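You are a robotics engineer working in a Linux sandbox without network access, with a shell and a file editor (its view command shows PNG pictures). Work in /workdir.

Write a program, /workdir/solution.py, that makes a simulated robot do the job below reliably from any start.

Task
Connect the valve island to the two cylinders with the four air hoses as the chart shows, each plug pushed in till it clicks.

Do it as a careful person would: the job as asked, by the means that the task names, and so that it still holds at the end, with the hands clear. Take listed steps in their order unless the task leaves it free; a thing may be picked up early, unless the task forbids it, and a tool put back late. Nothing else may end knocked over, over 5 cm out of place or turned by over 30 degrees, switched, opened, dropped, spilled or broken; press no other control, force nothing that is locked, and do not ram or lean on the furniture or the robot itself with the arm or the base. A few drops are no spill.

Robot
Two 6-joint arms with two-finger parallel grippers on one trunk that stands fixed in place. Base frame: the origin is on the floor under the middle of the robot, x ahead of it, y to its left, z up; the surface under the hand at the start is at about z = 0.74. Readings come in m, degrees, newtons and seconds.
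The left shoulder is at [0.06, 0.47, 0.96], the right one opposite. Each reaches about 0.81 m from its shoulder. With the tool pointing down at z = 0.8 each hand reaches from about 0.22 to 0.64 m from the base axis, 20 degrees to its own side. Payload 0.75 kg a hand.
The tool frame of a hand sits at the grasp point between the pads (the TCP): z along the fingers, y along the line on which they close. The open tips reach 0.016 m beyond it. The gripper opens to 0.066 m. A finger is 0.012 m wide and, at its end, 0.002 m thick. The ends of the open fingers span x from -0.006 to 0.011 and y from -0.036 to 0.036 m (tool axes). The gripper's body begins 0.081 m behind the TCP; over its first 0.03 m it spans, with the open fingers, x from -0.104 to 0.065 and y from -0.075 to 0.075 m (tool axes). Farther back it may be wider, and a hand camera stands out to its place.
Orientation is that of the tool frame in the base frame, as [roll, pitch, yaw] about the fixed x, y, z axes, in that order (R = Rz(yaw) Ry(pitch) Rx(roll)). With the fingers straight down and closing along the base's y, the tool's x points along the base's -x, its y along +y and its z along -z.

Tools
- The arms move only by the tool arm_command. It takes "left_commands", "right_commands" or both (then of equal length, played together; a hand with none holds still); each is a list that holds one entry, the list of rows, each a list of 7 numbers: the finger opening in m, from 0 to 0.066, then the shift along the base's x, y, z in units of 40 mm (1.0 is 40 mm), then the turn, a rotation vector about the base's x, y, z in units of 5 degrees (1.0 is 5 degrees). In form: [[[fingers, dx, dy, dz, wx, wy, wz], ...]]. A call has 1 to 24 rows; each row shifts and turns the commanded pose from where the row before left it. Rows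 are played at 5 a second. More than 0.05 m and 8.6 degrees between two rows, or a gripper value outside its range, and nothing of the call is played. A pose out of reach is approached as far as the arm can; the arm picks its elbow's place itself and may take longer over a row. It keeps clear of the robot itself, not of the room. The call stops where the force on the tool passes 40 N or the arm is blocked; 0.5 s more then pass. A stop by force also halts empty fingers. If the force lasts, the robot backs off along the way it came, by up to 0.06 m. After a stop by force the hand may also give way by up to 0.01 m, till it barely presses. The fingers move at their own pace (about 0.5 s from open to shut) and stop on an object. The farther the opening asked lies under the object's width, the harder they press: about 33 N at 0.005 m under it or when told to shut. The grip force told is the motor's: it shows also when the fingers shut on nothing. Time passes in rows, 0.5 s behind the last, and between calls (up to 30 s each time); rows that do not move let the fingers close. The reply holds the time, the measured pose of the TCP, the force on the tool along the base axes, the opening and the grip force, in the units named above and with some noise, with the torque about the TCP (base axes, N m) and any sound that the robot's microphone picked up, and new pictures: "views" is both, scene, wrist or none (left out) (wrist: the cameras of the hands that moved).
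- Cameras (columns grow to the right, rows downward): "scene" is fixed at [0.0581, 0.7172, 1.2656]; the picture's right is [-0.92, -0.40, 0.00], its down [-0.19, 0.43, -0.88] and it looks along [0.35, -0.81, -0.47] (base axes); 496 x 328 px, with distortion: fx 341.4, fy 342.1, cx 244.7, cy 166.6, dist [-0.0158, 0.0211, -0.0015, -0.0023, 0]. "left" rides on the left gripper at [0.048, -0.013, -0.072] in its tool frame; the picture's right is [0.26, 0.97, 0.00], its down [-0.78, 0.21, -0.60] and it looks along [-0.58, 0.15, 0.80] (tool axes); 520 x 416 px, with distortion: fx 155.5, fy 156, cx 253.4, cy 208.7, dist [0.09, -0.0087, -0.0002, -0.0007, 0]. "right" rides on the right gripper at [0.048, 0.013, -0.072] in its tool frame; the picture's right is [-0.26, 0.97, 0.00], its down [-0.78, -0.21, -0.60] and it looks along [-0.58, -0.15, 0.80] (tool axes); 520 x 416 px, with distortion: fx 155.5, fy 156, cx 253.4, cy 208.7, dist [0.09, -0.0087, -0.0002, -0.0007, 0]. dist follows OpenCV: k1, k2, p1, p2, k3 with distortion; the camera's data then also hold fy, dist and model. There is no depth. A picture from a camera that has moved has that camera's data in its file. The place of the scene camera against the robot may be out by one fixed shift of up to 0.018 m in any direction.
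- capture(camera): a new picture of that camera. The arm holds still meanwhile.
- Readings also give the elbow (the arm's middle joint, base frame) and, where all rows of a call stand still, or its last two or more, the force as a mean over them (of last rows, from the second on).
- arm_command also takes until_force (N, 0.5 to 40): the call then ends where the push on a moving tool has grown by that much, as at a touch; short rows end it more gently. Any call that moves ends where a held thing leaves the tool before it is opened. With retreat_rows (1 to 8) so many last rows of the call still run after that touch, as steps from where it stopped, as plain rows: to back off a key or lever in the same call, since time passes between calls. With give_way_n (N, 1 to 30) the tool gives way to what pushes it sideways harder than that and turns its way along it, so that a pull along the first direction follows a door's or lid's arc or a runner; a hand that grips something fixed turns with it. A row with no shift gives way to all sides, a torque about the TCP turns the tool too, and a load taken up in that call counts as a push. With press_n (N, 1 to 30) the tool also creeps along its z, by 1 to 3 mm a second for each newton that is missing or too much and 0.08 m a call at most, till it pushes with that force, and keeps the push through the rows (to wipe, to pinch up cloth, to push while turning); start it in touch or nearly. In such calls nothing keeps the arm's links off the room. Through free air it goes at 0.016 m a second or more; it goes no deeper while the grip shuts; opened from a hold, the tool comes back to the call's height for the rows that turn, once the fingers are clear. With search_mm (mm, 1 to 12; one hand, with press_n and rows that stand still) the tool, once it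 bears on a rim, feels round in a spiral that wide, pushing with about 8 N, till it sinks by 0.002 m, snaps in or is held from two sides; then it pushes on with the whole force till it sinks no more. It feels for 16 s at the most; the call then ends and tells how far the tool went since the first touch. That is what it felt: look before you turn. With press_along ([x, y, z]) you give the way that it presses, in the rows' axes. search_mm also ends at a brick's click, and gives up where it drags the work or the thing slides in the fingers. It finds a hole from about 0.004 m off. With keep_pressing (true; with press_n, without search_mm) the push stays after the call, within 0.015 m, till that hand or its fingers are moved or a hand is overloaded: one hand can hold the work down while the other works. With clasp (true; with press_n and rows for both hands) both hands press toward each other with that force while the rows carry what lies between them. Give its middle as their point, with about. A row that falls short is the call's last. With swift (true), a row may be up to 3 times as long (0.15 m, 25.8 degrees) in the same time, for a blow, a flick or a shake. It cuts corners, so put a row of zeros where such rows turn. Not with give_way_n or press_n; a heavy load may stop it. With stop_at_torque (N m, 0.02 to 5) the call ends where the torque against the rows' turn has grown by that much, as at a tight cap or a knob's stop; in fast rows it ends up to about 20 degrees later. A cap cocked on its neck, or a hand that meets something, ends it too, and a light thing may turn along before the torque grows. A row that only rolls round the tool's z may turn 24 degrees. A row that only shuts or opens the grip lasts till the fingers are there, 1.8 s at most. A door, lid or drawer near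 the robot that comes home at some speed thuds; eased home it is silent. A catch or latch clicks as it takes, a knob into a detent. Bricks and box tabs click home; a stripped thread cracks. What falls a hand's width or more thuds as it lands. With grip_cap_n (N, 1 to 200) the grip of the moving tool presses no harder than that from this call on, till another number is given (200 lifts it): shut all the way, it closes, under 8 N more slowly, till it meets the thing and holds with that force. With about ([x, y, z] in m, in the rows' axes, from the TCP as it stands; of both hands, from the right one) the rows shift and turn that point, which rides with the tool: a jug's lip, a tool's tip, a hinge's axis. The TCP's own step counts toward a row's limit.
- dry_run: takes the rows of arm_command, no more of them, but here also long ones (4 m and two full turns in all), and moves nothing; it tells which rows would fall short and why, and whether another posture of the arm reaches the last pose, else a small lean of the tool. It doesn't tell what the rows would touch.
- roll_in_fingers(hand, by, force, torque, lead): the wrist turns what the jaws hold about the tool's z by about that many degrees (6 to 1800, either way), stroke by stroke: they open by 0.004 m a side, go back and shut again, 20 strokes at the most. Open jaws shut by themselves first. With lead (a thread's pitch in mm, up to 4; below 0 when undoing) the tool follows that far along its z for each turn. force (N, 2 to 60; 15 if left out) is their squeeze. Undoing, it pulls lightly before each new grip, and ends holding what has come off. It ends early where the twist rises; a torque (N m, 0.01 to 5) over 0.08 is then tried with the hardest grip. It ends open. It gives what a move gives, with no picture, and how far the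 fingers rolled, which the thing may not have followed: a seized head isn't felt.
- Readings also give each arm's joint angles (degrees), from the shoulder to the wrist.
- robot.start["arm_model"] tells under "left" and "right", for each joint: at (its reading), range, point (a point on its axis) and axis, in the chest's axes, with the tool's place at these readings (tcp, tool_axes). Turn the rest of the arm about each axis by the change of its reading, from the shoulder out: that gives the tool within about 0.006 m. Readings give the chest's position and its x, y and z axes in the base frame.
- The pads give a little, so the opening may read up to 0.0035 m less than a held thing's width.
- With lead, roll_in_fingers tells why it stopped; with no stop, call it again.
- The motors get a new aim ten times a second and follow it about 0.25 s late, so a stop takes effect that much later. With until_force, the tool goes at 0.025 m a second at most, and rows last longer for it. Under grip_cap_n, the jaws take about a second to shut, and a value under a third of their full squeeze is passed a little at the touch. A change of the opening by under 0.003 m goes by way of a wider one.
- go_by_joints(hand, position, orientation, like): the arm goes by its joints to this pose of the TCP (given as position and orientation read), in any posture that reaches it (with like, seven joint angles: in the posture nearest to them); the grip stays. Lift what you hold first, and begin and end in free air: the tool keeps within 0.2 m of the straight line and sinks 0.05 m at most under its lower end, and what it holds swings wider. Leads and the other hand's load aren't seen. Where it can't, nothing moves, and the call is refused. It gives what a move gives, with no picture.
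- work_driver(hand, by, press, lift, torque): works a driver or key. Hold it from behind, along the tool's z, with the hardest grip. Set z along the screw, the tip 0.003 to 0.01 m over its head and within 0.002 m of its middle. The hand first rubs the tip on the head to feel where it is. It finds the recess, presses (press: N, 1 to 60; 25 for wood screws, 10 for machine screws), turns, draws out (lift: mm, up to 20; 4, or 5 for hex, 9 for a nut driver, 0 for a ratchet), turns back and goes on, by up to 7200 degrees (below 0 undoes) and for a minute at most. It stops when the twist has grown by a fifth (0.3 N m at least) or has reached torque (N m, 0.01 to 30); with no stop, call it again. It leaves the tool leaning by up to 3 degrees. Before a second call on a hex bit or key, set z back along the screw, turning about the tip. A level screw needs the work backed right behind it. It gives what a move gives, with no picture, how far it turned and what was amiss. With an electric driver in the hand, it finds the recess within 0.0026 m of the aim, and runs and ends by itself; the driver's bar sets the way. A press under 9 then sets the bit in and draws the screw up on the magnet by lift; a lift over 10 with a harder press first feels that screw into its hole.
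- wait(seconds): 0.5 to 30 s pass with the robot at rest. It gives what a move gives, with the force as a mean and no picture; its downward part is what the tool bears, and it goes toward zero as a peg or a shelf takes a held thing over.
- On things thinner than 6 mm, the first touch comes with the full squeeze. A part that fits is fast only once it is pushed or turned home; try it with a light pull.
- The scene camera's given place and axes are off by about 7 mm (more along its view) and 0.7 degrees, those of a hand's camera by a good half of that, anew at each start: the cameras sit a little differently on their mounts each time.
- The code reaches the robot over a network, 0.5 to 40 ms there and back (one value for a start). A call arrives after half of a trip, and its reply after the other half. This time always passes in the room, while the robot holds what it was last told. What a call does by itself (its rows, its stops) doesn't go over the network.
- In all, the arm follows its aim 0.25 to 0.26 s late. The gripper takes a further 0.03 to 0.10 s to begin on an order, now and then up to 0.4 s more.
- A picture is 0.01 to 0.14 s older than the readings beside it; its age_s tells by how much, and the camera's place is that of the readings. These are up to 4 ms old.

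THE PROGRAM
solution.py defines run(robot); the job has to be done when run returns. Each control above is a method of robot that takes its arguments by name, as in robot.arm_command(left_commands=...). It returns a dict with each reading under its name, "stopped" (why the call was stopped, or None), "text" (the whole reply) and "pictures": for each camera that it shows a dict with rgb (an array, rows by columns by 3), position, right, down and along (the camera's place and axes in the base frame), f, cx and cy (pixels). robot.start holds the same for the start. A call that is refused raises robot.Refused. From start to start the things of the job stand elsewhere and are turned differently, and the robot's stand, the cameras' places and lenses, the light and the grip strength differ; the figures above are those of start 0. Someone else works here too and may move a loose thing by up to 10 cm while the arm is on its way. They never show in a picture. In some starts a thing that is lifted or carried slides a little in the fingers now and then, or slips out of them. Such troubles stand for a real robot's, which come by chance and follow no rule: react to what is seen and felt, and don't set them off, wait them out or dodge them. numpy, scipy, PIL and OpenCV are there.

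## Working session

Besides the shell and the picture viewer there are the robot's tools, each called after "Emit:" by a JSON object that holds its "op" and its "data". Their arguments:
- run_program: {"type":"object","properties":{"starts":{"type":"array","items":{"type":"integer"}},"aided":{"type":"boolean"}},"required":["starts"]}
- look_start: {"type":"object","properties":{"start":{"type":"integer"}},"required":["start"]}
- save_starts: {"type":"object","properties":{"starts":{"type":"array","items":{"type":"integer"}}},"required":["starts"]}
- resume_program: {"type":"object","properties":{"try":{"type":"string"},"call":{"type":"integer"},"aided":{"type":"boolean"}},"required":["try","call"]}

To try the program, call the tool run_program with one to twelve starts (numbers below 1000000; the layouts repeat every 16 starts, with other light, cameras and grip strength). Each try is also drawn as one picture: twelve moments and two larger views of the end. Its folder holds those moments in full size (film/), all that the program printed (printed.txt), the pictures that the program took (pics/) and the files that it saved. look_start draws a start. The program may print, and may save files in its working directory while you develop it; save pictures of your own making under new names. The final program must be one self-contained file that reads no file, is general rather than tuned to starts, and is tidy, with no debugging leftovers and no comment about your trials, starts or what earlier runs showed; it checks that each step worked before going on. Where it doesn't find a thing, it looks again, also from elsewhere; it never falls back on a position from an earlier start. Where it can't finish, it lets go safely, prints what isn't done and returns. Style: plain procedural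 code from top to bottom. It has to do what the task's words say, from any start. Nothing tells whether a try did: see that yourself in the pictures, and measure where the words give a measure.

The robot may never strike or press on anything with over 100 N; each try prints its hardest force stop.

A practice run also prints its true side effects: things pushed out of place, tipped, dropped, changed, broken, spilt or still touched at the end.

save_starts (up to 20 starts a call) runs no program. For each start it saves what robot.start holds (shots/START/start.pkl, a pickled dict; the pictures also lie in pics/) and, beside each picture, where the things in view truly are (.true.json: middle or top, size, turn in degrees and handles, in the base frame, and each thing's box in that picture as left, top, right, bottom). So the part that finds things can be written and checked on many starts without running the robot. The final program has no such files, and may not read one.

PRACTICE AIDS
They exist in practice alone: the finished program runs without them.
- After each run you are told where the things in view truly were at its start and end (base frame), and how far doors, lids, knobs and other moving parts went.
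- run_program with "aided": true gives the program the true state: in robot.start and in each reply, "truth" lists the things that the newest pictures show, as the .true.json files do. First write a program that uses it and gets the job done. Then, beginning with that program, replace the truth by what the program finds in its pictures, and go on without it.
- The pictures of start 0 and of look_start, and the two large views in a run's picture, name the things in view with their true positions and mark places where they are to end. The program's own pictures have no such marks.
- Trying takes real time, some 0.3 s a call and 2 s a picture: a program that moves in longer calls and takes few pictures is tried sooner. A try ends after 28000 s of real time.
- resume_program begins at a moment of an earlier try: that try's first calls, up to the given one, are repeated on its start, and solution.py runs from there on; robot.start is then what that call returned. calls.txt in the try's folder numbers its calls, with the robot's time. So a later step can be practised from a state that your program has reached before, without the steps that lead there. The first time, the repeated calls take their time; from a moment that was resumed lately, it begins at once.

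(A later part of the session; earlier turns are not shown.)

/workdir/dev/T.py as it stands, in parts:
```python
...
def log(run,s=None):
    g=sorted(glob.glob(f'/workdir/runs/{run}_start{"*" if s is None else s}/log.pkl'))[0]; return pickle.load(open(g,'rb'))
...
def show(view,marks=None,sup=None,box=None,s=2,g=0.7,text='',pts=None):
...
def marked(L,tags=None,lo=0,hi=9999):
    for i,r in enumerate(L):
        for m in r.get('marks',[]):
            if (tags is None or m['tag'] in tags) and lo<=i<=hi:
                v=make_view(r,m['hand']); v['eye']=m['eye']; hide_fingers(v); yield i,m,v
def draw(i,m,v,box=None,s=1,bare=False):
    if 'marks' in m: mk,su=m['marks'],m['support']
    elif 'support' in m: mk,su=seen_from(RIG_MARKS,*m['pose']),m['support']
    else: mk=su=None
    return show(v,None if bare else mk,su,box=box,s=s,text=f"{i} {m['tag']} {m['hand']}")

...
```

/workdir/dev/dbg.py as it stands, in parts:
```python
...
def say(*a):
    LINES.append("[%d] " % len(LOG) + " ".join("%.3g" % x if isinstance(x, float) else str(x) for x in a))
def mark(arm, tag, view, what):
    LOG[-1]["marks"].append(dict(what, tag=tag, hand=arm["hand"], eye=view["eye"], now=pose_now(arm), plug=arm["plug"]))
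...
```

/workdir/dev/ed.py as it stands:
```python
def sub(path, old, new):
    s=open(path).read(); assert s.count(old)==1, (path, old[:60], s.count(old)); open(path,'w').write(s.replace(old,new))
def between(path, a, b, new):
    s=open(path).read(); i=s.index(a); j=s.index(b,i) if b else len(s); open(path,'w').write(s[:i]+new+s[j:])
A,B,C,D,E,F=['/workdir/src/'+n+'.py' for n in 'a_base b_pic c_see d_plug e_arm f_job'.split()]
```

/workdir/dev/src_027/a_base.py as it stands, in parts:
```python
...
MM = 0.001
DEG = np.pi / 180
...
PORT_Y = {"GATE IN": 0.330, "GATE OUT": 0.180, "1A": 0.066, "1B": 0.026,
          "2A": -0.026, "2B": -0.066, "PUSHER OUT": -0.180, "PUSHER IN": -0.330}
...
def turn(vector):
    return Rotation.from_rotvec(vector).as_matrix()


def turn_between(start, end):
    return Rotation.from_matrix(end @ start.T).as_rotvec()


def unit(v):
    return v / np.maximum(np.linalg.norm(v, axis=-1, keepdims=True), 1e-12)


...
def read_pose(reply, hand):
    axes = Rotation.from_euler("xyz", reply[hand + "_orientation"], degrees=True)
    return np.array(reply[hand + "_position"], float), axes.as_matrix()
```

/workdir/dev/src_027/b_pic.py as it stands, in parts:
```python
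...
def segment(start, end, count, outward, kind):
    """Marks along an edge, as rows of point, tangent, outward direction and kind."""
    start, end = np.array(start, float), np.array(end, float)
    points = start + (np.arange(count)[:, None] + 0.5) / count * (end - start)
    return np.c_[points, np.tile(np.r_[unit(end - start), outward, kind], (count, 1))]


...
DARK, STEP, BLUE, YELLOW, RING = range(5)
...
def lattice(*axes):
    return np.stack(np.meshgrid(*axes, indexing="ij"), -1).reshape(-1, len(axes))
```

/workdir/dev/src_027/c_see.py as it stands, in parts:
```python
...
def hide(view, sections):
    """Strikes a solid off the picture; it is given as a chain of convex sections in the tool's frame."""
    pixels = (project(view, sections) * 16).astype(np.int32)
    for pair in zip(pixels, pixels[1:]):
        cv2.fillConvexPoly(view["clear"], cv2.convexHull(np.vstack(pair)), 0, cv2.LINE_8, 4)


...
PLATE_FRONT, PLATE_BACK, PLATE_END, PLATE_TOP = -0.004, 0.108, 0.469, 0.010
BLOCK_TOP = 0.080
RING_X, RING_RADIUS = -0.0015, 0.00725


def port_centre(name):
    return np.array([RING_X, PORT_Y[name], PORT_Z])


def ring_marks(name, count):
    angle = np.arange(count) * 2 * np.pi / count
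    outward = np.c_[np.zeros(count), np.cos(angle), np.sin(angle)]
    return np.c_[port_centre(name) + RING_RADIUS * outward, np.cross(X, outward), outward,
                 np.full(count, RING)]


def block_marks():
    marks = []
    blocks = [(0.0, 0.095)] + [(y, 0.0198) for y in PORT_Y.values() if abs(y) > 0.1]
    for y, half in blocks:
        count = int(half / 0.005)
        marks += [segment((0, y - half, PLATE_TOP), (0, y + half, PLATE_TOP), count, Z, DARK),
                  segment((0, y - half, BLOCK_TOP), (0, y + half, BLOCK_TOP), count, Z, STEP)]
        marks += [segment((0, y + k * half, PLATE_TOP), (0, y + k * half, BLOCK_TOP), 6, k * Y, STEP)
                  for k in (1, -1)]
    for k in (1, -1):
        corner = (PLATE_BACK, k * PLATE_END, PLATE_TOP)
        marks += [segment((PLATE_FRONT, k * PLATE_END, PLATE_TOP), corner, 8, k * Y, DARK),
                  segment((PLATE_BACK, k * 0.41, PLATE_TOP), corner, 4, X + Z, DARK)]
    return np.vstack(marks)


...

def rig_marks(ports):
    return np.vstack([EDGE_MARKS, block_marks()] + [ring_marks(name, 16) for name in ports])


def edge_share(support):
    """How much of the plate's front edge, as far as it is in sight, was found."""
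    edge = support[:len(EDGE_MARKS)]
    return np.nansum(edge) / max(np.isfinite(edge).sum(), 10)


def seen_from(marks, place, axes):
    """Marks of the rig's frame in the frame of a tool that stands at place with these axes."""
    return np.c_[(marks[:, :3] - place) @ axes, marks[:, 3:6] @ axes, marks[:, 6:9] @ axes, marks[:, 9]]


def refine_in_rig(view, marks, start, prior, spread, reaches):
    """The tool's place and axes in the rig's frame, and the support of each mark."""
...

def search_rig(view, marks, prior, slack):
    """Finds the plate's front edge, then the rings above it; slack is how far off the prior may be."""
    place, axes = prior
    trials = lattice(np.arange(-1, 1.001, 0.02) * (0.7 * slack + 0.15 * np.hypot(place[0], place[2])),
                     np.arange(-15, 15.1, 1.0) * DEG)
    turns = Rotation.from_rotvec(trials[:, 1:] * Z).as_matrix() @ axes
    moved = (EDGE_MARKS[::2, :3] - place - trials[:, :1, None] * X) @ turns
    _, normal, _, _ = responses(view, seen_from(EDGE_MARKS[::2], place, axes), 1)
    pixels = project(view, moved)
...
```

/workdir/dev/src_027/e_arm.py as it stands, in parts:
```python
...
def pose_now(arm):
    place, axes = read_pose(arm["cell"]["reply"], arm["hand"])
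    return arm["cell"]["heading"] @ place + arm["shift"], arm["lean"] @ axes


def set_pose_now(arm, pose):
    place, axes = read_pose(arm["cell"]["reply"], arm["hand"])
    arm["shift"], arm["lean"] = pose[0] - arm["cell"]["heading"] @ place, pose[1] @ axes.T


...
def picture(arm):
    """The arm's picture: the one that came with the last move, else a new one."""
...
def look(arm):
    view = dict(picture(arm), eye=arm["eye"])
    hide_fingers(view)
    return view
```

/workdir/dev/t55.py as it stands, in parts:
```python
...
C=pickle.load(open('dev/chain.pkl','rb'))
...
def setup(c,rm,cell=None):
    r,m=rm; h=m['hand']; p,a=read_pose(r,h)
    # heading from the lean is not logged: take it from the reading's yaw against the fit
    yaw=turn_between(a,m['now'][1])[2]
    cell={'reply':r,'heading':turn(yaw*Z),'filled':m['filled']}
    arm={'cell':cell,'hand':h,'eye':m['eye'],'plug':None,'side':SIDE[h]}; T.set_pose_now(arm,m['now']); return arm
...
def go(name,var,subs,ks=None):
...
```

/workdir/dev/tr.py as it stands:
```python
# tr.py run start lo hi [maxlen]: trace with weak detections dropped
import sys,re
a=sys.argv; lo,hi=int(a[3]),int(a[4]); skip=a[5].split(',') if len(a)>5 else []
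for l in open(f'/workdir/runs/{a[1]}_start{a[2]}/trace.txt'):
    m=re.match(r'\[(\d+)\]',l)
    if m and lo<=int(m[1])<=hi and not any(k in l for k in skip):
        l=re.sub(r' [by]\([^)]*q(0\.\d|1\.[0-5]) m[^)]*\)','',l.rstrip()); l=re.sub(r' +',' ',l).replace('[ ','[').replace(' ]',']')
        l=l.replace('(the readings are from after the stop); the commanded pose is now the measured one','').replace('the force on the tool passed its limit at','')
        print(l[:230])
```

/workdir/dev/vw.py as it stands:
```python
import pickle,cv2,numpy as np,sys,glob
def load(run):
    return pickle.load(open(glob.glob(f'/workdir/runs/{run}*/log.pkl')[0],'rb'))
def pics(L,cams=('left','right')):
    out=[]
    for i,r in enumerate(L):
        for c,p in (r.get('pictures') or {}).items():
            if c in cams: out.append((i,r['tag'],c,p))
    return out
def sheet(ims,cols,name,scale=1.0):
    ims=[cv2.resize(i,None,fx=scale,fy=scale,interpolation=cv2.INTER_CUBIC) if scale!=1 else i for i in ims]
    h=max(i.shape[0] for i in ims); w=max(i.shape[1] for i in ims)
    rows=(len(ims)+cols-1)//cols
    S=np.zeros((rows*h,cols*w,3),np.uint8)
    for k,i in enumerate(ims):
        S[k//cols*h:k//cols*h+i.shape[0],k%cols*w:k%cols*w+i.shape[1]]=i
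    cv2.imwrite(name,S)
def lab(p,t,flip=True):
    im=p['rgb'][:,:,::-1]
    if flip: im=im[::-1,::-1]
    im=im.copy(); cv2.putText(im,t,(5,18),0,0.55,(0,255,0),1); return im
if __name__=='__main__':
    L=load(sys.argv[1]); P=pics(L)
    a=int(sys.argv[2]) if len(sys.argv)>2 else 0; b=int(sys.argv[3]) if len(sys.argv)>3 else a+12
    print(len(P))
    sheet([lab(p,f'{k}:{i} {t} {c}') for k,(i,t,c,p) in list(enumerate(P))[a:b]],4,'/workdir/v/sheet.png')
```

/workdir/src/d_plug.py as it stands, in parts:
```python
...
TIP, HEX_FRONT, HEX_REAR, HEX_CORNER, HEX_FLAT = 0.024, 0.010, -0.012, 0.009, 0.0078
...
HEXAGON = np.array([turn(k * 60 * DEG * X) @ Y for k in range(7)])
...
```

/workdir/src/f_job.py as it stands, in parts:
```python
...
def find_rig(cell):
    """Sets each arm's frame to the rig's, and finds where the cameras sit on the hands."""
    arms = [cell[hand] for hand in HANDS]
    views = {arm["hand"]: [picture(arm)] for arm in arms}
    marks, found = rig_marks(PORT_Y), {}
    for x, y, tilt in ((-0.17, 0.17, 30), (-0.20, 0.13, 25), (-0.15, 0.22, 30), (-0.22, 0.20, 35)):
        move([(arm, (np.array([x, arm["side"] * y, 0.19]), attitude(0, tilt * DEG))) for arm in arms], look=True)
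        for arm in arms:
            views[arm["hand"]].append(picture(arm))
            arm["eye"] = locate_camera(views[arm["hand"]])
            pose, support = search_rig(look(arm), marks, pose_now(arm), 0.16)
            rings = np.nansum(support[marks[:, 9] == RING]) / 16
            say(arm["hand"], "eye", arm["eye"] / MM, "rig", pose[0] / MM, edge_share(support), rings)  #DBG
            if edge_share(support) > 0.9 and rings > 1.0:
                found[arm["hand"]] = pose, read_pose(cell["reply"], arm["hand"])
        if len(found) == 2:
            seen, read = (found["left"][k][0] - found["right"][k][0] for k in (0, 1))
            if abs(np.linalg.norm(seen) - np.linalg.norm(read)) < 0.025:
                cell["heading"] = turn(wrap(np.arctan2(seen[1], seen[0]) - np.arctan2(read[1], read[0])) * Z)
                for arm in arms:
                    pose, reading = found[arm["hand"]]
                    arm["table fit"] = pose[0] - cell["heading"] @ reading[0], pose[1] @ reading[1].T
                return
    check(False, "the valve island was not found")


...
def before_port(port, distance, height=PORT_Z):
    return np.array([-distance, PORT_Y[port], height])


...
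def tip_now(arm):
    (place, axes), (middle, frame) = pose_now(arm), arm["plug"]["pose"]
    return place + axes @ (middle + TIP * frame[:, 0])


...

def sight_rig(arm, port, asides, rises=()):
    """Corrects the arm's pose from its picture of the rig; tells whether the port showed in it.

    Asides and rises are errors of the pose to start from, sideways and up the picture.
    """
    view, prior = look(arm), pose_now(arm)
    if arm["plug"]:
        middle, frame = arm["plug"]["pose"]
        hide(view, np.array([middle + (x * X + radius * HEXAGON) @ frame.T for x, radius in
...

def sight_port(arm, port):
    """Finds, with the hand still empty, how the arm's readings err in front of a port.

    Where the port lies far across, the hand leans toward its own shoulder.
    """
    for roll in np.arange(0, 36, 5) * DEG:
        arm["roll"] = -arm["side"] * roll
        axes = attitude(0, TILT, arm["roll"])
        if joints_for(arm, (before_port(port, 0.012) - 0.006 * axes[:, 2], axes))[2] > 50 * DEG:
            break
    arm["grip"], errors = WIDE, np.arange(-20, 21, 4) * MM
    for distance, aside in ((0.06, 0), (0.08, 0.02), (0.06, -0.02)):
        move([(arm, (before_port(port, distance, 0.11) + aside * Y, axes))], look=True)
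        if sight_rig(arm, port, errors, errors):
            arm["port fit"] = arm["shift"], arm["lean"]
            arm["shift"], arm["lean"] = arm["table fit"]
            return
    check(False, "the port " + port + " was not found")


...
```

```bash
cd /workdir; python - <<'E'
exec(open('/workdir/dev/ed.py').read())
between(F,'def sight_rig(','def sight_port(','''def sight_rig(arm, port, asides, rises=(0,)):
    """Corrects the arm's pose from its picture of the rig; tells whether the port showed in it.

    Asides and rises are errors of the pose to start from, sideways and up the picture.
    """
    view, (place, axes) = look(arm), pose_now(arm)
    if arm["plug"]:
        middle, frame = arm["plug"]["pose"]
        hide(view, np.array([middle + (x * X + radius * HEXAGON) @ frame.T for x, radius in
                             ((-TIP, HEX_FLAT), (HEX_FRONT, HEX_CORNER), (HEX_FRONT, 0.003), (TIP, 0.002))]))
    ring = np.tile(ring_marks(port, 16), (2, 1))
    marks = np.vstack([rig_marks([name for name in PORT_Y if name not in arm["cell"]["filled"]]), ring])
    spread = np.repeat([0.004, 0.015] if arm["plug"] else [0.01, 0.04], 3)
    guesses = [(place + aside * Y + rise * unit(X + Z), axes) for aside, rise in lattice(asides, rises)]
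    fits = [refine_in_rig(view, marks, guess, guess, spread, (5, 3, 2, 1.5)) for guess in guesses]
    pose, support = max(fits, key=lambda f: np.nansum(f[1]) - np.linalg.norm(turn_between(axes, f[0][1])) / DEG)
    shown = edge_share(support) > 0.5 and np.nansum(support[-len(ring):]) > 0.3 * len(ring)
    say("  rig", (pose[0] - place) / MM, turn_between(axes, pose[1]) / DEG, "edge", edge_share(support), "ring", np.nansum(support[-16:]) / 16, "all", int(np.nansum(support)))  #DBG
    mark(arm, "rig", view, {"marks": seen_from(marks, *pose), "support": support, "fit": pose, "port": port, "filled": list(arm["cell"]["filled"]), "guesses": None if len(rises) > 1 else asides})  #DBG
    if shown:
        set_pose_now(arm, pose)
    return shown


''')
sub(C,'''def block_marks():
    marks = []
''','''def block_marks():
    """The blocks' feet and sides, and the plate's ends.  The rounded top edges shift with the light."""
    marks = []
''')
sub(C,'''        count = int(half / 0.005)
        marks += [segment((0, y - half, PLATE_TOP), (0, y + half, PLATE_TOP), count, Z, DARK),
                  segment((0, y - half, BLOCK_TOP), (0, y + half, BLOCK_TOP), count, Z, STEP)]
        marks += [segment((0, y + k * half, PLATE_TOP), (0, y + k * half, BLOCK_TOP), 6, k * Y, STEP)''','''        marks.append(segment((0, y - half, PLATE_TOP), (0, y + half, PLATE_TOP), int(half / 0.005), Z, DARK))
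        marks += [segment((0, y + k * half, PLATE_TOP), (0, y + k * half, BLOCK_TOP), 10, k * Y, STEP)''')
E
cat > dev/t56.py <<'E'
from t55 import *
def worst(R):
    for k,r in enumerate(R):
        if np.abs(r[0]-[0.7,0,0.6])[[0,2]].max()>2.2 or not r[1]: print('    ',k,C[k]['tag'],C[k]['port'][1]['port'],r[0],r[1],'was',C[k]['true']-C[k]['seen'])
if __name__=='__main__':
    worst(go('v4',{},[]))
E
python dev/t56.py; python dev/tr.py 028 47 447 467 "lower,sees"; python dev/tr.py 027 46 150 190 "lower,sees,creep"; cd dev;  python - <<'E'
from T import *
ims=[]
for run,s,idx,box,sc in (('028',47,(448,463,466),(150,100,390,300),2),('027',46,(154,155,158),(200,160,320,260),4)):
    L=log(run,s)
    for i,m,v in marked(L,['rig','held'],min(idx),max(idx)):
        if i in idx: ims.append(draw(i,m,v,box,sc))
sheet(ims,3,'/workdir/v/a.png')
E
```

```text
v4 fail 4
  usual valve  n 59 x [-0.3  0.3  0.9  2.1  2.8] z [-0.8 -0.2  0.4  0.8  1.8]
  usual cyl    n 51 x [-14.6  -0.7   0.7   1.9  18.8] z [-5.   0.   0.7  1.7  3.5]
  42/46 valve  n 20 x [-0.   0.4  0.9  1.7  1.9] z [-0.9 -0.3  0.4  4.1  5.5]
  42/46 cyl    n 14 x [-2.  -1.2  0.3  7.3 10.3] z [0.1 0.2 1.2 4.4 6.1]
     25 27/39 449 GATE IN [-1.5  0.1  1.3] True was [-0.1  0.3  0.4]
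     38 27/41 460 PUSHER OUT [ 0.5 -1.2  3.3] True was [-0.4 -1.1  3.6]
     69 27/46 158 2A [-0.  -1.3  5.5] True was [-0.1 -1.3  5.5]
     70 27/46 171 2A [ 1.  -0.7  4.1] True was [ 1.  -0.8  4.1]
     71 27/46 188 2A [ 1.3 -1.   4.2] True was [ 1.2 -1.   4.2]
     91 28/42 459 PUSHER OUT [-2.   1.5  2. ] True was [-8.4  1.7  5.1]
     96 28/42 651 GATE IN [10.3  0.2  5.4] False was [-6.  -1.4  3.8]
     97 28/42 703 GATE IN [9.4 2.4 6.1] False was [-1.3 -0.3  2.4]
     108 28/47 430 PUSHER IN [-14.6  -1.9  -5. ] False was [ 0.3 -0.3  1. ]
     109 28/47 466 GATE IN [18.8 -4.5  3.5] False was [ 2.2  0.6 -1.1]
[449] rig [13.1 -2.5 3.6] [-0.7 -4.2 0.8] edge 0.949 ring 0.99 all 126
[450] left take yellow [-141.4 419.7 7.5] 74.9 lean 0 room [30. 30.] berth -0.14 0.42
[458] down [0.1 1. 4.9] F[0 -1 -6] seen z 7.5 dip 5
[459] grasped [0.3 0. 9.9] off [1.1 1.3 5.3] 0.0165
[462] left held [0.5 0.5 13.5] tilt 15.1 yaw 0.7 roll 3 boot 0.85 metal 0.63 tip 1.15 w 16.5 reach 15.2
[462] try GATE IN 0 -0.3 error [0. 0. 0.] roll -0
[463] rig [2.2 -0.4 -0.9] [0.2 0.1 -0.4] edge 0.969 ring 0.9 all 99
[465] creep [0. -1.4 -0.7]
[466] creep [0.4 -0.6 0.3]
[466] rig [0.3 -1.1 -0.1] [-0.5 -0.4 -0.] edge 0.966 ring 0.82 all 93
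[466] seen [-7.2 -1.8 0.1] TRUE [460. -1.2 -1.] yaw 2 pitch 0
[467] creep [1.1 -0.4 -0.5]
[150] down [0.8 0.9 1.2] F[1 1 1] seen z 6.9
[151] grasped [-2.1 -0. 11.] off [1.1 1. 1.3] 0.0167
[154] right held [-1.8 -0.2 10.5] tilt 15.3 yaw -0.5 roll -0 boot 0.80 metal 0.55 tip 0.75 w 16.7 reach 16.9
[154] try 2A 0 -0.3 error [0. 0. 0.] roll 0
[155] rig [6.2 -0.2 -1.3] [-0.4 2.8 -0.4] edge 0.974 ring 0.779 all 119
[158] rig [-6.1 -0.3 1.] [0.3 -3.1 0.4] edge 0.959 ring 0.404 all 123
[158] seen [-13.2 1.1 6.3] TRUE [451.7 -100.2 11.8] yaw -3 pitch 9
[163] push 5 [-0.2 1.6 -1.] F[-12 -6 0] 0.0147 False
[164] push 8 [-0. 1.4 -0.9] F[-14 -4 0] 0.0147 False
[167] right held [-2.1 -0.2 9.1] tilt 15.1 yaw -0.5 roll 35 boot 0.76 metal 0.59 tip 1.00 w 14.7 reach 16.6
[167] try 2A 0 0.5 error [0.8 -0.1 -0.5] roll 0
[168] rig [-0.5 0.2 -0.2] [0.2 0.2 0.1] edge 0.959 ring 0.769 all 122
[171] rig [0.4 0.1 0.1] [-0.1 -0. -0.] edge 0.975 ring 0.68 all 133
[171] seen [-7.1 1. -0.6] TRUE [458.9 -99.8 3.5] yaw -2 pitch 6
[176] push 5 [-1.1 1.5 -1.5] F[-2 6 -4] 0.0147 False
[177] push 8 [-0.9 1.3 -1.4] F[-7 4 -4] 0.0147 False
[180] right held [-1.3 -0.3 8.7] tilt 14.0 yaw -1.2 roll 33 boot 0.76 metal 0.55 tip 0.66 w 14.7 reach 14.8
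[180] try 2A 0 -1.5 error [0.7 -0.1 -0.4] roll 0
[181] rig [5.6 -0.1 -0.9] [-0.2 2.9 -0.3] edge 0.972 ring 0.928 all 119
[184] rig [-5.8 0.2 0.7] [0.1 -3. 0.2] edge 0.957 ring 0.161 all 114
[185] rig [-4.8 0.3 1.4] [0.1 -2.7 0.2] edge 0.973 ring 0.96 all 132
[188] rig [-1. -0.3 -0.6] [0.1 -0.2 0.1] edge 0.963 ring 0.755 all 132
[188] seen [-8.4 -0.2 -2.3] TRUE [457.8 -101.2 1.9] yaw -3 pitch 7
```

View /workdir/v/a.png

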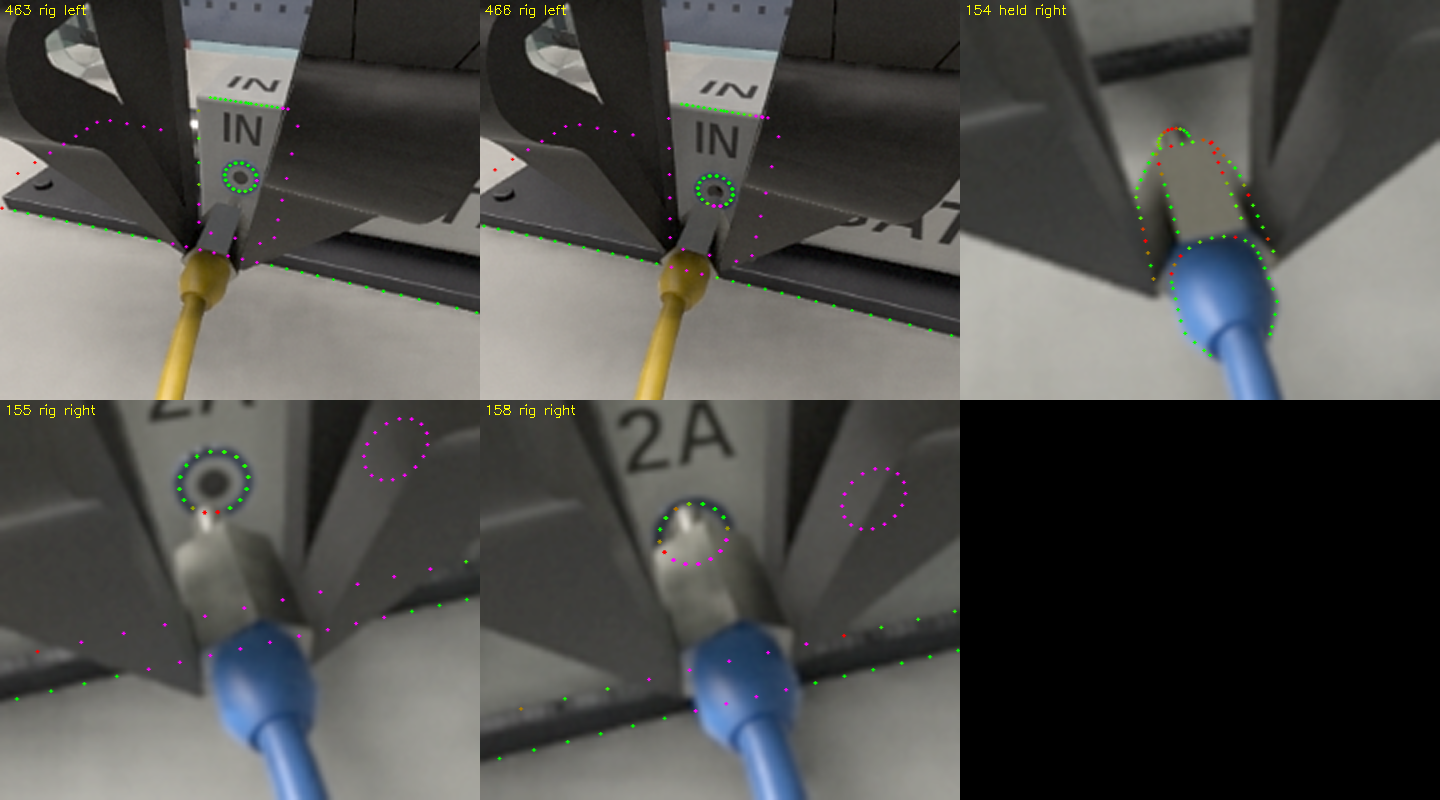

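```bash
cd /workdir; python - <<'E'
exec(open('/workdir/dev/ed.py').read())
between(F,'def sight_rig(','def sight_port(','''def sight_rig(arm, port, asides, rises=(0,)):
    """Corrects the arm's pose from its picture of the rig; tells whether the port showed in it.

    Asides and rises are errors of the pose to start from, sideways and up the picture.
    """
    view, (place, axes) = look(arm), pose_now(arm)
    ring = np.tile(ring_marks(port, 16), (2, 1))
    marks = np.vstack([rig_marks([name for name in PORT_Y if name not in arm["cell"]["filled"]]), ring])
    guesses = [(place + aside * Y + rise * unit(X + Z), axes) for aside, rise in lattice(asides, rises)]
    if arm["plug"]:
        middle, frame = arm["plug"]["pose"]
        hide(view, np.array([middle + (x * X + radius * HEXAGON) @ frame.T for x, radius in
                             ((-TIP, HEX_FLAT), (HEX_FRONT, HEX_CORNER), (HEX_FRONT, 0.003), (TIP, 0.002))]))
        pose, support = best_in_rig(view, marks, guesses, [0.004, 0.015])
    else:
        pose, _ = best_in_rig(view, np.vstack([marks, TOP_MARKS]), guesses, [0.01, 0.04])
        pose, support = best_in_rig(view, marks, [pose], [0.01, 0.04])
    shown = edge_share(support) > 0.5 and np.nansum(support[-len(ring):]) > 0.3 * len(ring)
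    say("  rig", (pose[0] - place) / MM, turn_between(axes, pose[1]) / DEG, "edge", edge_share(support), "ring", np.nansum(support[-16:]) / 16, "all", int(np.nansum(support)))  #DBG
    mark(arm, "rig", view, {"marks": seen_from(marks, *pose), "support": support, "fit": pose, "port": port, "filled": list(arm["cell"]["filled"]), "guesses": None if len(rises) > 1 else asides})  #DBG
    if shown:
        set_pose_now(arm, pose)
    return shown


''')
between(C,'def block_marks(','def rig_marks(','''def block_marks():
    """The feet and sides of the blocks, and the ends of the plate."""
    marks = []
    for y, half in BLOCKS:
        marks.append(segment((0, y - half, PLATE_TOP), (0, y + half, PLATE_TOP), int(half / 0.005), Z, DARK))
        marks += [segment((0, y + k * half, PLATE_TOP), (0, y + k * half, BLOCK_TOP), 10, k * Y, STEP)
                  for k in (1, -1)]
    for k in (1, -1):
        corner = (PLATE_BACK, k * PLATE_END, PLATE_TOP)
        marks += [segment((PLATE_FRONT, k * PLATE_END, PLATE_TOP), corner, 8, k * Y, DARK),
                  segment((PLATE_BACK, k * 0.41, PLATE_TOP), corner, 4, X + Z, DARK)]
    return np.vstack(marks)


EDGE_MARKS = segment((PLATE_FRONT, -PLATE_END, 0), (PLATE_FRONT, PLATE_END, 0), 120, -X - Z, DARK)
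# The top edges are rounded and seem to shift with the light, so they serve for rough fits only.
TOP_MARKS = np.vstack([segment((0, y - half, BLOCK_TOP), (0, y + half, BLOCK_TOP), 16, Z, STEP)
                       for y, half in BLOCKS])


''')
sub(C,'''RING_X, RING_RADIUS = -0.0015, 0.00725
''','''BLOCKS = [(0.0, 0.095)] + [(y, 0.0198) for y in PORT_Y.values() if abs(y) > 0.1]   # middle, half width
RING_X, RING_RADIUS = -0.0015, 0.00725
''')
sub(C,'''def search_rig(''','''def best_in_rig(view, marks, guesses, spread):
    """The best of the fits from several guesses, each good to so many metres and radians."""
    fits = [refine_in_rig(view, marks, guess, guess, np.repeat(spread, 3), (5, 3, 2, 1.5)) for guess in guesses]
    return max(fits, key=lambda f: np.nansum(f[1]))


def search_rig(''')
sub(F,"marks, found = rig_marks(PORT_Y), {}","marks, found = np.vstack([rig_marks(PORT_Y), TOP_MARKS]), {}")
E
python dev/t56.py
```

```text
v4 fail 2
  usual valve  n 59 x [-0.3  0.3  0.9  2.1  2.8] z [-0.8 -0.2  0.4  0.8  1.8]
  usual cyl    n 51 x [-1.2 -0.4  0.7  1.9 18.8] z [-0.8  0.1  0.7  1.7  3.5]
  42/46 valve  n 20 x [-0.   0.4  0.9  1.7  1.9] z [-0.9 -0.3  0.4  4.1  5.5]
  42/46 cyl    n 14 x [-2.  -1.2  0.2  2.2  3.3] z [-0.5  0.1  0.8  2.   2.3]
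     38 27/41 460 PUSHER OUT [ 0.5 -1.2  3.3] True was [-0.4 -1.1  3.6]
     69 27/46 158 2A [-0.  -1.3  5.5] True was [-0.1 -1.3  5.5]
     70 27/46 171 2A [ 1.  -0.7  4.1] True was [ 1.  -0.8  4.1]
     71 27/46 188 2A [ 1.3 -1.   4.2] True was [ 1.2 -1.   4.2]
     74 27/47 136 2A [0.9 0.3 0.6] False was [0.8 0.1 0.8]
     91 28/42 459 PUSHER OUT [-2.   1.5  2. ] True was [-8.4  1.7  5.1]
     97 28/42 703 GATE IN [ 3.3 -0.3 -0.5] True was [-1.3 -0.3  2.4]
     109 28/47 466 GATE IN [18.8 -4.5  3.5] False was [ 2.2  0.6 -1.1]
```

```bash
cd /workdir; cat > dev/t57.py <<'E'
from t55 import *
s=open('src/f_job.py').read(); exec(s,T.__dict__); ims=[]
T.say=print
def mk(arm,tag,view,what): ims.append(show(view,what['marks'],what['support'],(60,80,460,330),2))
T.mark=mk; np.set_printoptions(precision=1)
for k in map(int,sys.argv[1].split(',')):
    c=C[k]; arm=setup(c,c['port']); port=c['port'][1]['port']; e=np.arange(-20,21,4)*MM
    T.sight_rig(arm,port,e,e); arm['plug']={'pose':c['held']}
    for r,m in c['near']:
        arm['cell']['reply']=r; T.sight_rig(arm,port,m['guesses'])
    print(c['true']-(T.tip_now(arm)-before_port(port,0))/MM)
sheet([ims[i] for i in map(int,sys.argv[2].split(','))],2,'v/a.png')
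E
python dev/t57.py 109,74,97,108 0,5,6,9
```

```text
  rig [11.3  0.9  3.9] [-2.7 -4.8 -0.6] edge 0.9564632856777511 ring 0.9828515168779774 all 111
  rig [ 3.2 -2.5 -1.2] [ 0.7  0.4 -0.2] edge 0.9620295532562662 ring 0.8888487191314949 all 87
  rig [ 1.  -2.4 -0.1] [-0.4 -0.1  0.1] edge 0.9465053774931639 ring 0.8231139898327573 all 81
[ 2.3  0.5 -1.2]
  rig [ 4.4 -6.1 -3.3] [-0.8  0.3 -0.3] edge 0.9820881092161142 ring 0.9846476389429628 all 202
  rig [ 0.   0.5 -0. ] [0.1 0.3 0.2] edge 0.975424660080339 ring 0.9667683474870544 all 105
  rig [0.1 0.1 0.1] [ 0.2 -0.2  0. ] edge 0.9785112830805226 ring 0.2653226800941025 all 111
[0.9 0.3 0.6]
  rig [5.1 0.7 5.3] [-2.  -4.8  0.6] edge 0.9428407502032533 ring 0.9881343476412923 all 122
  rig [ 1.4  1.5 -1.6] [ 0.1  0.2 -0.1] edge 0.9897972459922206 ring 0.955100293537289 all 91
  rig [-1.3  0.3  0. ] [ 0.5 -0.8  0.4] edge 0.995939520751633 ring 0.42554419909932945 all 71
[ 3.3 -0.3 -0.5]
  rig [-14.5  -4.2  -3.4] [-0.7  2.5  0.8] edge 0.9710471656703312 ring 0.9923748540140169 all 116
  rig [-1.   1.5 -0.6] [ 0.3 -0.1  0.3] edge 0.9969156513607305 ring 0.9525404341716254 all 92
  rig [-0.5  0.5  0. ] [ 0.2 -0.2  0.1] edge 0.996872229696883 ring 0.8426885744126449 all 87
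[ 1.7 -0.3  0.2]
```

View /workdir/v/a.png

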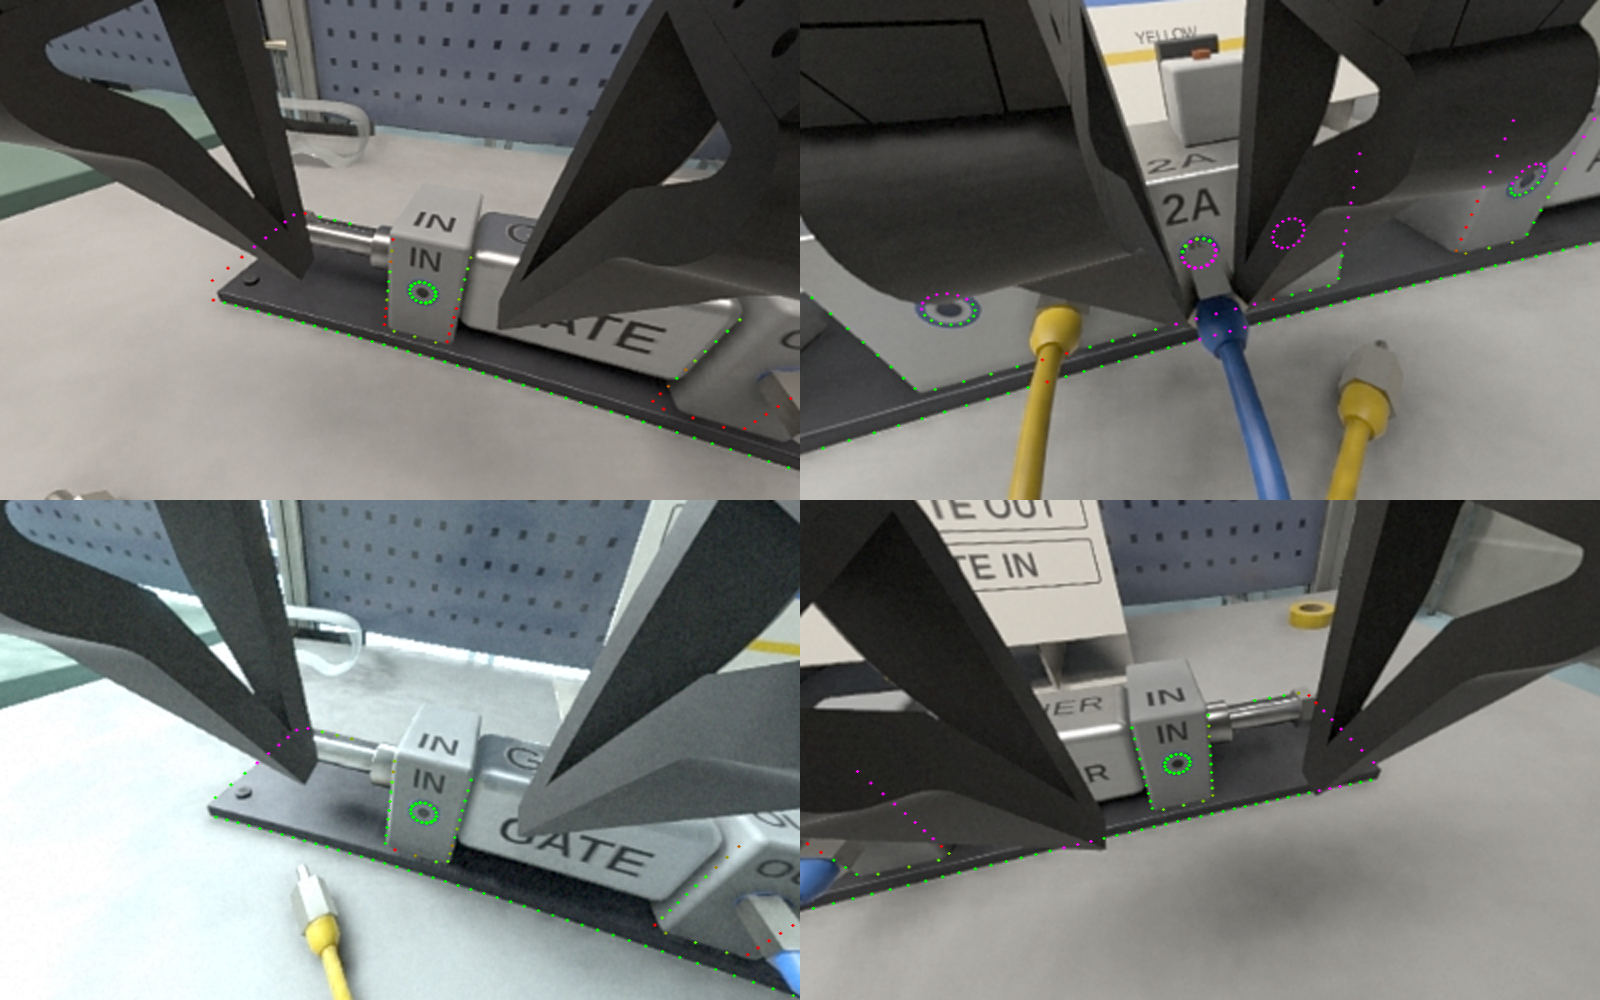

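```bash
cd /workdir; python - <<'E'
exec(open('/workdir/dev/ed.py').read())
sub(F,'''        pose, support = best_in_rig(view, marks, [pose], [0.01, 0.04])
    shown = edge_share(support) > 0.5 and np.nansum(support[-len(ring):]) > 0.3 * len(ring)
''','''        pose, support = best_in_rig(view, marks, look_alikes(pose, port_centre(port)), [0.01, 0.04])
    shown = share(support[:len(EDGE_MARKS)]) > 0.5 and share(support[-len(ring):]) > 0.5
''')
sub(F,'''"edge", edge_share(support), "ring", np.nansum(support[-16:]) / 16,''','''"edge", share(support[:len(EDGE_MARKS)]), "ring", share(support[-32:]),''')
sub(F,'''            rings = np.nansum(support[marks[:, 9] == RING]) / 16
''','''            edge, rings = share(support[:len(EDGE_MARKS)]), np.nansum(support[marks[:, 9] == RING]) / 16
''')
sub(F,'''edge_share(support), rings)  #DBG''','''edge, rings)  #DBG''')
sub(F,'''if edge_share(support) > 0.9 and''','''if edge > 0.9 and''')
between(C,'def edge_share(','def seen_from(','''def share(support):
    """How much of these marks, as far as they are in sight, was found."""
    return np.nansum(support) / max(np.isfinite(support).sum(), 12)


''')
sub(C,'''def search_rig(''','''def look_alikes(pose, centre):
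    """Poses swung about a port, from which its ring and the plate's edge look nearly the same."""
    poses = []
    for pitch, sway in lattice([0, -2.5, 2.5], [0, -2.5, 2.5]):
        swing = turn((pitch * Y + sway * unit(X + Z)) * DEG)
        poses.append((centre + swing @ (pose[0] - centre) + 0.0025 * pitch * unit(X - Z), swing @ pose[1]))
    return poses


def search_rig(''')
sub(F,"np.arange(-20, 21, 4) * MM","np.arange(-24, 25, 4) * MM")
sub('/workdir/dev/t55.py',"e=np.arange(-20,21,4)*MM","e=np.arange(-28,29,4)*MM")
E
python dev/t56.py
```

```text
v4 fail 0
  usual valve  n 59 x [-0.3  0.3  0.9  2.1  2.8] z [-0.8 -0.2  0.4  0.8  1.8]
  usual cyl    n 51 x [-1.5 -0.6  0.7  1.9  4.4] z [-2.4  0.   0.7  1.3  3.3]
  42/46 valve  n 20 x [-0.   0.4  0.9  1.7  1.9] z [-0.9 -0.3  0.4  4.1  5.5]
  42/46 cyl    n 14 x [-2.  -1.3  0.5  1.4  2.5] z [-0.5  0.2  1.1  1.8  2. ]
     25 27/39 449 GATE IN [-1.5  0.1  1.3] True was [-0.1  0.3  0.4]
     38 27/41 460 PUSHER OUT [ 0.5 -1.2  3.3] True was [-0.4 -1.1  3.6]
     69 27/46 158 2A [-0.  -1.3  5.5] True was [-0.1 -1.3  5.5]
     70 27/46 171 2A [ 1.  -0.7  4.1] True was [ 1.  -0.8  4.1]
     71 27/46 188 2A [ 1.3 -1.   4.2] True was [ 1.2 -1.   4.2]
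     91 28/42 459 PUSHER OUT [-2.   1.5  2. ] True was [-8.4  1.7  5.1]
     109 28/47 466 GATE IN [ 4.4  1.  -2.4] True was [ 2.2  0.6 -1.1]
```

```bash
cd /workdir; python dev/tr.py 028 46 408 450 "zzz" | cut -c1-150; cd dev; python - <<'E'
from T import *
ims=[]
L=log('028',46)
for i,m,v in marked(L,['ends'],400,600):
    if i in (413,440,486,545,568,569,570,571,580,581,582,583) :
        p=read_pose(L[i],m['hand'])[0]; t=min([t for t in L[i]['truth'] if t['name']=='hose plug'],key=lambda t:np.linalg.norm(t['centre']-p)); print(i,m['hand'],t['centre'],t['yaw'],t['tilt'],p*1000,m['now'][0]*1000)
        if i<560: ims.append(draw(i,m,v,(130,110,390,350),2))
sheet(ims,4,'/workdir/v/a.png')
E
grep -n "FAILED" /workdir/runs/028_start46/trace.txt
```

```text
[411] left sees b(-86 162 10.6 y62 q2.5 m0.6)
[412] left sees b(-84 161 10.7 y62 q2.5 m0.6)
[412] left take blue [-84.3 161.4 10.7] 62.1 lean 0 room [30. 30.] berth -0.08 0.161
[413] left sees b(-81 164 12.1 y62 q2.5 m0.7)
[415] lower [-0.6 -1.9 30.5] F[2 -1 3]
[416] lower [-0.5 -1.4 26.4] F[2 -2 4]
[417] lower [-0.6 0.5 20.4] F[-2 2 3]
[418] lower [-0.5 0.5 16.4] F[-2 2 3]
[419] lower [-0.4 0.4 11.5] F[-2 2 2]
[420] lower [-0.2 1.4 6.4] F[-3 4 3]
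[421] lower [-0.8 2. 2.3] F[-5 7 3]
[422] lower [0.6 0.8 1.9] F[-7 11 6]
[423] lower [1.1 0.4 1.9] F[-10 14 14]
[424] down [0.6 -2.5 9.4] F[7 -9 -4] seen z 12.1 dip 8
[425] grasped [-3.7 0. 9.9] off [1.4 -3.1 15.] 0
[425] FAILED the fingers missed the plug
[434] right sees b(-133 -401 7.8 y-97 q2.3 m0.4) y(-176 -399 7.7 y-75 q2.3 m0.5)
[435] left sees b(-175 433 7.9 y83 q2.5 m0.6) y(-123 360 7.7 y80 q2.3 m0.6) y(92 38 7.9 y83 q1.7 m0.1)
[436] right sees b(-139 -401 7.6 y-94 q2.1 m0.3) b(-71 128 7.9 y-100 q1.8 m0.1) y(11 -56 10.8 y2 q2.2 m0.6) y(-183 -398 7.8 y-75 q1.9 m0.3)
[437] left sees b(-68 145 7.7 y48 q2.6 m0.7) b(-24 -65 8.0 y109 q2.1 m0.4) b(-149 53 7.8 y111 q1.8 m0.3) b(-136 -4 9.9 y-74 q1.6 m0.4) y(-3 -19 10.6 y
[437] drawn 0.401 b(-68 145 7.7 y48 q2.6 m0.7) b(-24 -65 8.0 y109 q2.1 m0.4) [array([30., 30.]), array([30., 30.])]
[438] rig [-5.9 7.5 -12.4] [0.7 -1.4 1.9] edge 0.917 ring 0.783 all 162
[439] left sees b(-69 158 10.8 y51 q2.5 m0.7) y(28 -6 7.8 y-5 q1.8 m0.5)
[439] left take blue [-69.6 159. 10.8] 51.1 lean 0 room [30. 30.] berth -0.07 0.159
[440] left sees b(-70 160 13.2 y52 q2.7 m0.8)
[442] lower [-0.7 -2.9 31.] F[3 -4 1]
[443] lower [0.4 -1.1 27.6] F[2 -2 3]
[444] lower [0.3 -1.2 24.9] F[1 -2 3]
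[445] lower [-0.2 -0.8 19.6] F[2 -3 3]
[446] lower [-0.8 0.8 13.2] F[0 -1 3]
[447] lower [-0.9 0.9 8.9] F[-1 2 2]
[448] lower [-1.4 1.8 4.7] F[-3 4 3]
[449] lower [-0.9 1.4 0.4] F[-4 4 5]
[450] lower [-0.6 1.1 0.4] F[-7 9 9]
413 left [0.386, 0.069, 0.749] -16.0 84 [386.8  73.1 804.2] [-81.81 158.04  69.14]
440 left [0.397, 0.064, 0.748] -30.0 86 [402.5  65.5 807.9] [-66.   150.66  72.84]
486 left [0.399, 0.059, 0.749] -19.0 80 [404.6  64.2 808.4] [-63.88 149.39  73.34]
545 left [0.429, 0.04, 0.749] -55.0 86 [422.3  42.2 808.7] [-45.87 127.65  73.64]
568 right [0.332, -0.487, 0.748] -178.0 90 [ 309.8 -427.2  950.9] [-151.73 -327.14  211.05]
569 left [0.346, 0.283, 0.749] -10.0 90 [334.3 225.1 984.1] [-136.5   309.26  249.04]
570 right [0.332, -0.487, 0.748] -178.0 90 [ 402.1 -379.5  943.1] [ -60.13 -278.11  203.25]
571 left [0.437, 0.022, 0.749] -66.0 86 [344.1  77.5 975.9] [-124.57  161.82  240.84]
580 right [0.332, -0.487, 0.748] -178.0 90 [ 292.8 -368.5  952.1] [-169.58 -268.69  212.25]
581 right [0.332, -0.487, 0.748] -178.0 90 [ 401.4 -381.8  948.8] [ -60.8  -280.42  208.95]
582 left [0.346, 0.283, 0.749] -10.0 90 [297.5 167.3 983.8] [-172.46  250.93  248.74]
7:[5] FAILED a plug was no longer where it had been seen
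256:[322] FAILED the plug slipped out of the fingers
296:[373] FAILED the plug slipped out of the fingers
335:[425] FAILED the fingers missed the plug
358:[456] FAILED the plug sat badly in the fingers
390:[500] FAILED the fingers missed the plug
412:[528] FAILED the fingers missed the plug
437:[559] FAILED the fingers missed the plug
445:[573] FAILED a plug was no longer where it had been seen
453:[585] FAILED a plug was no longer where it had been seen
```

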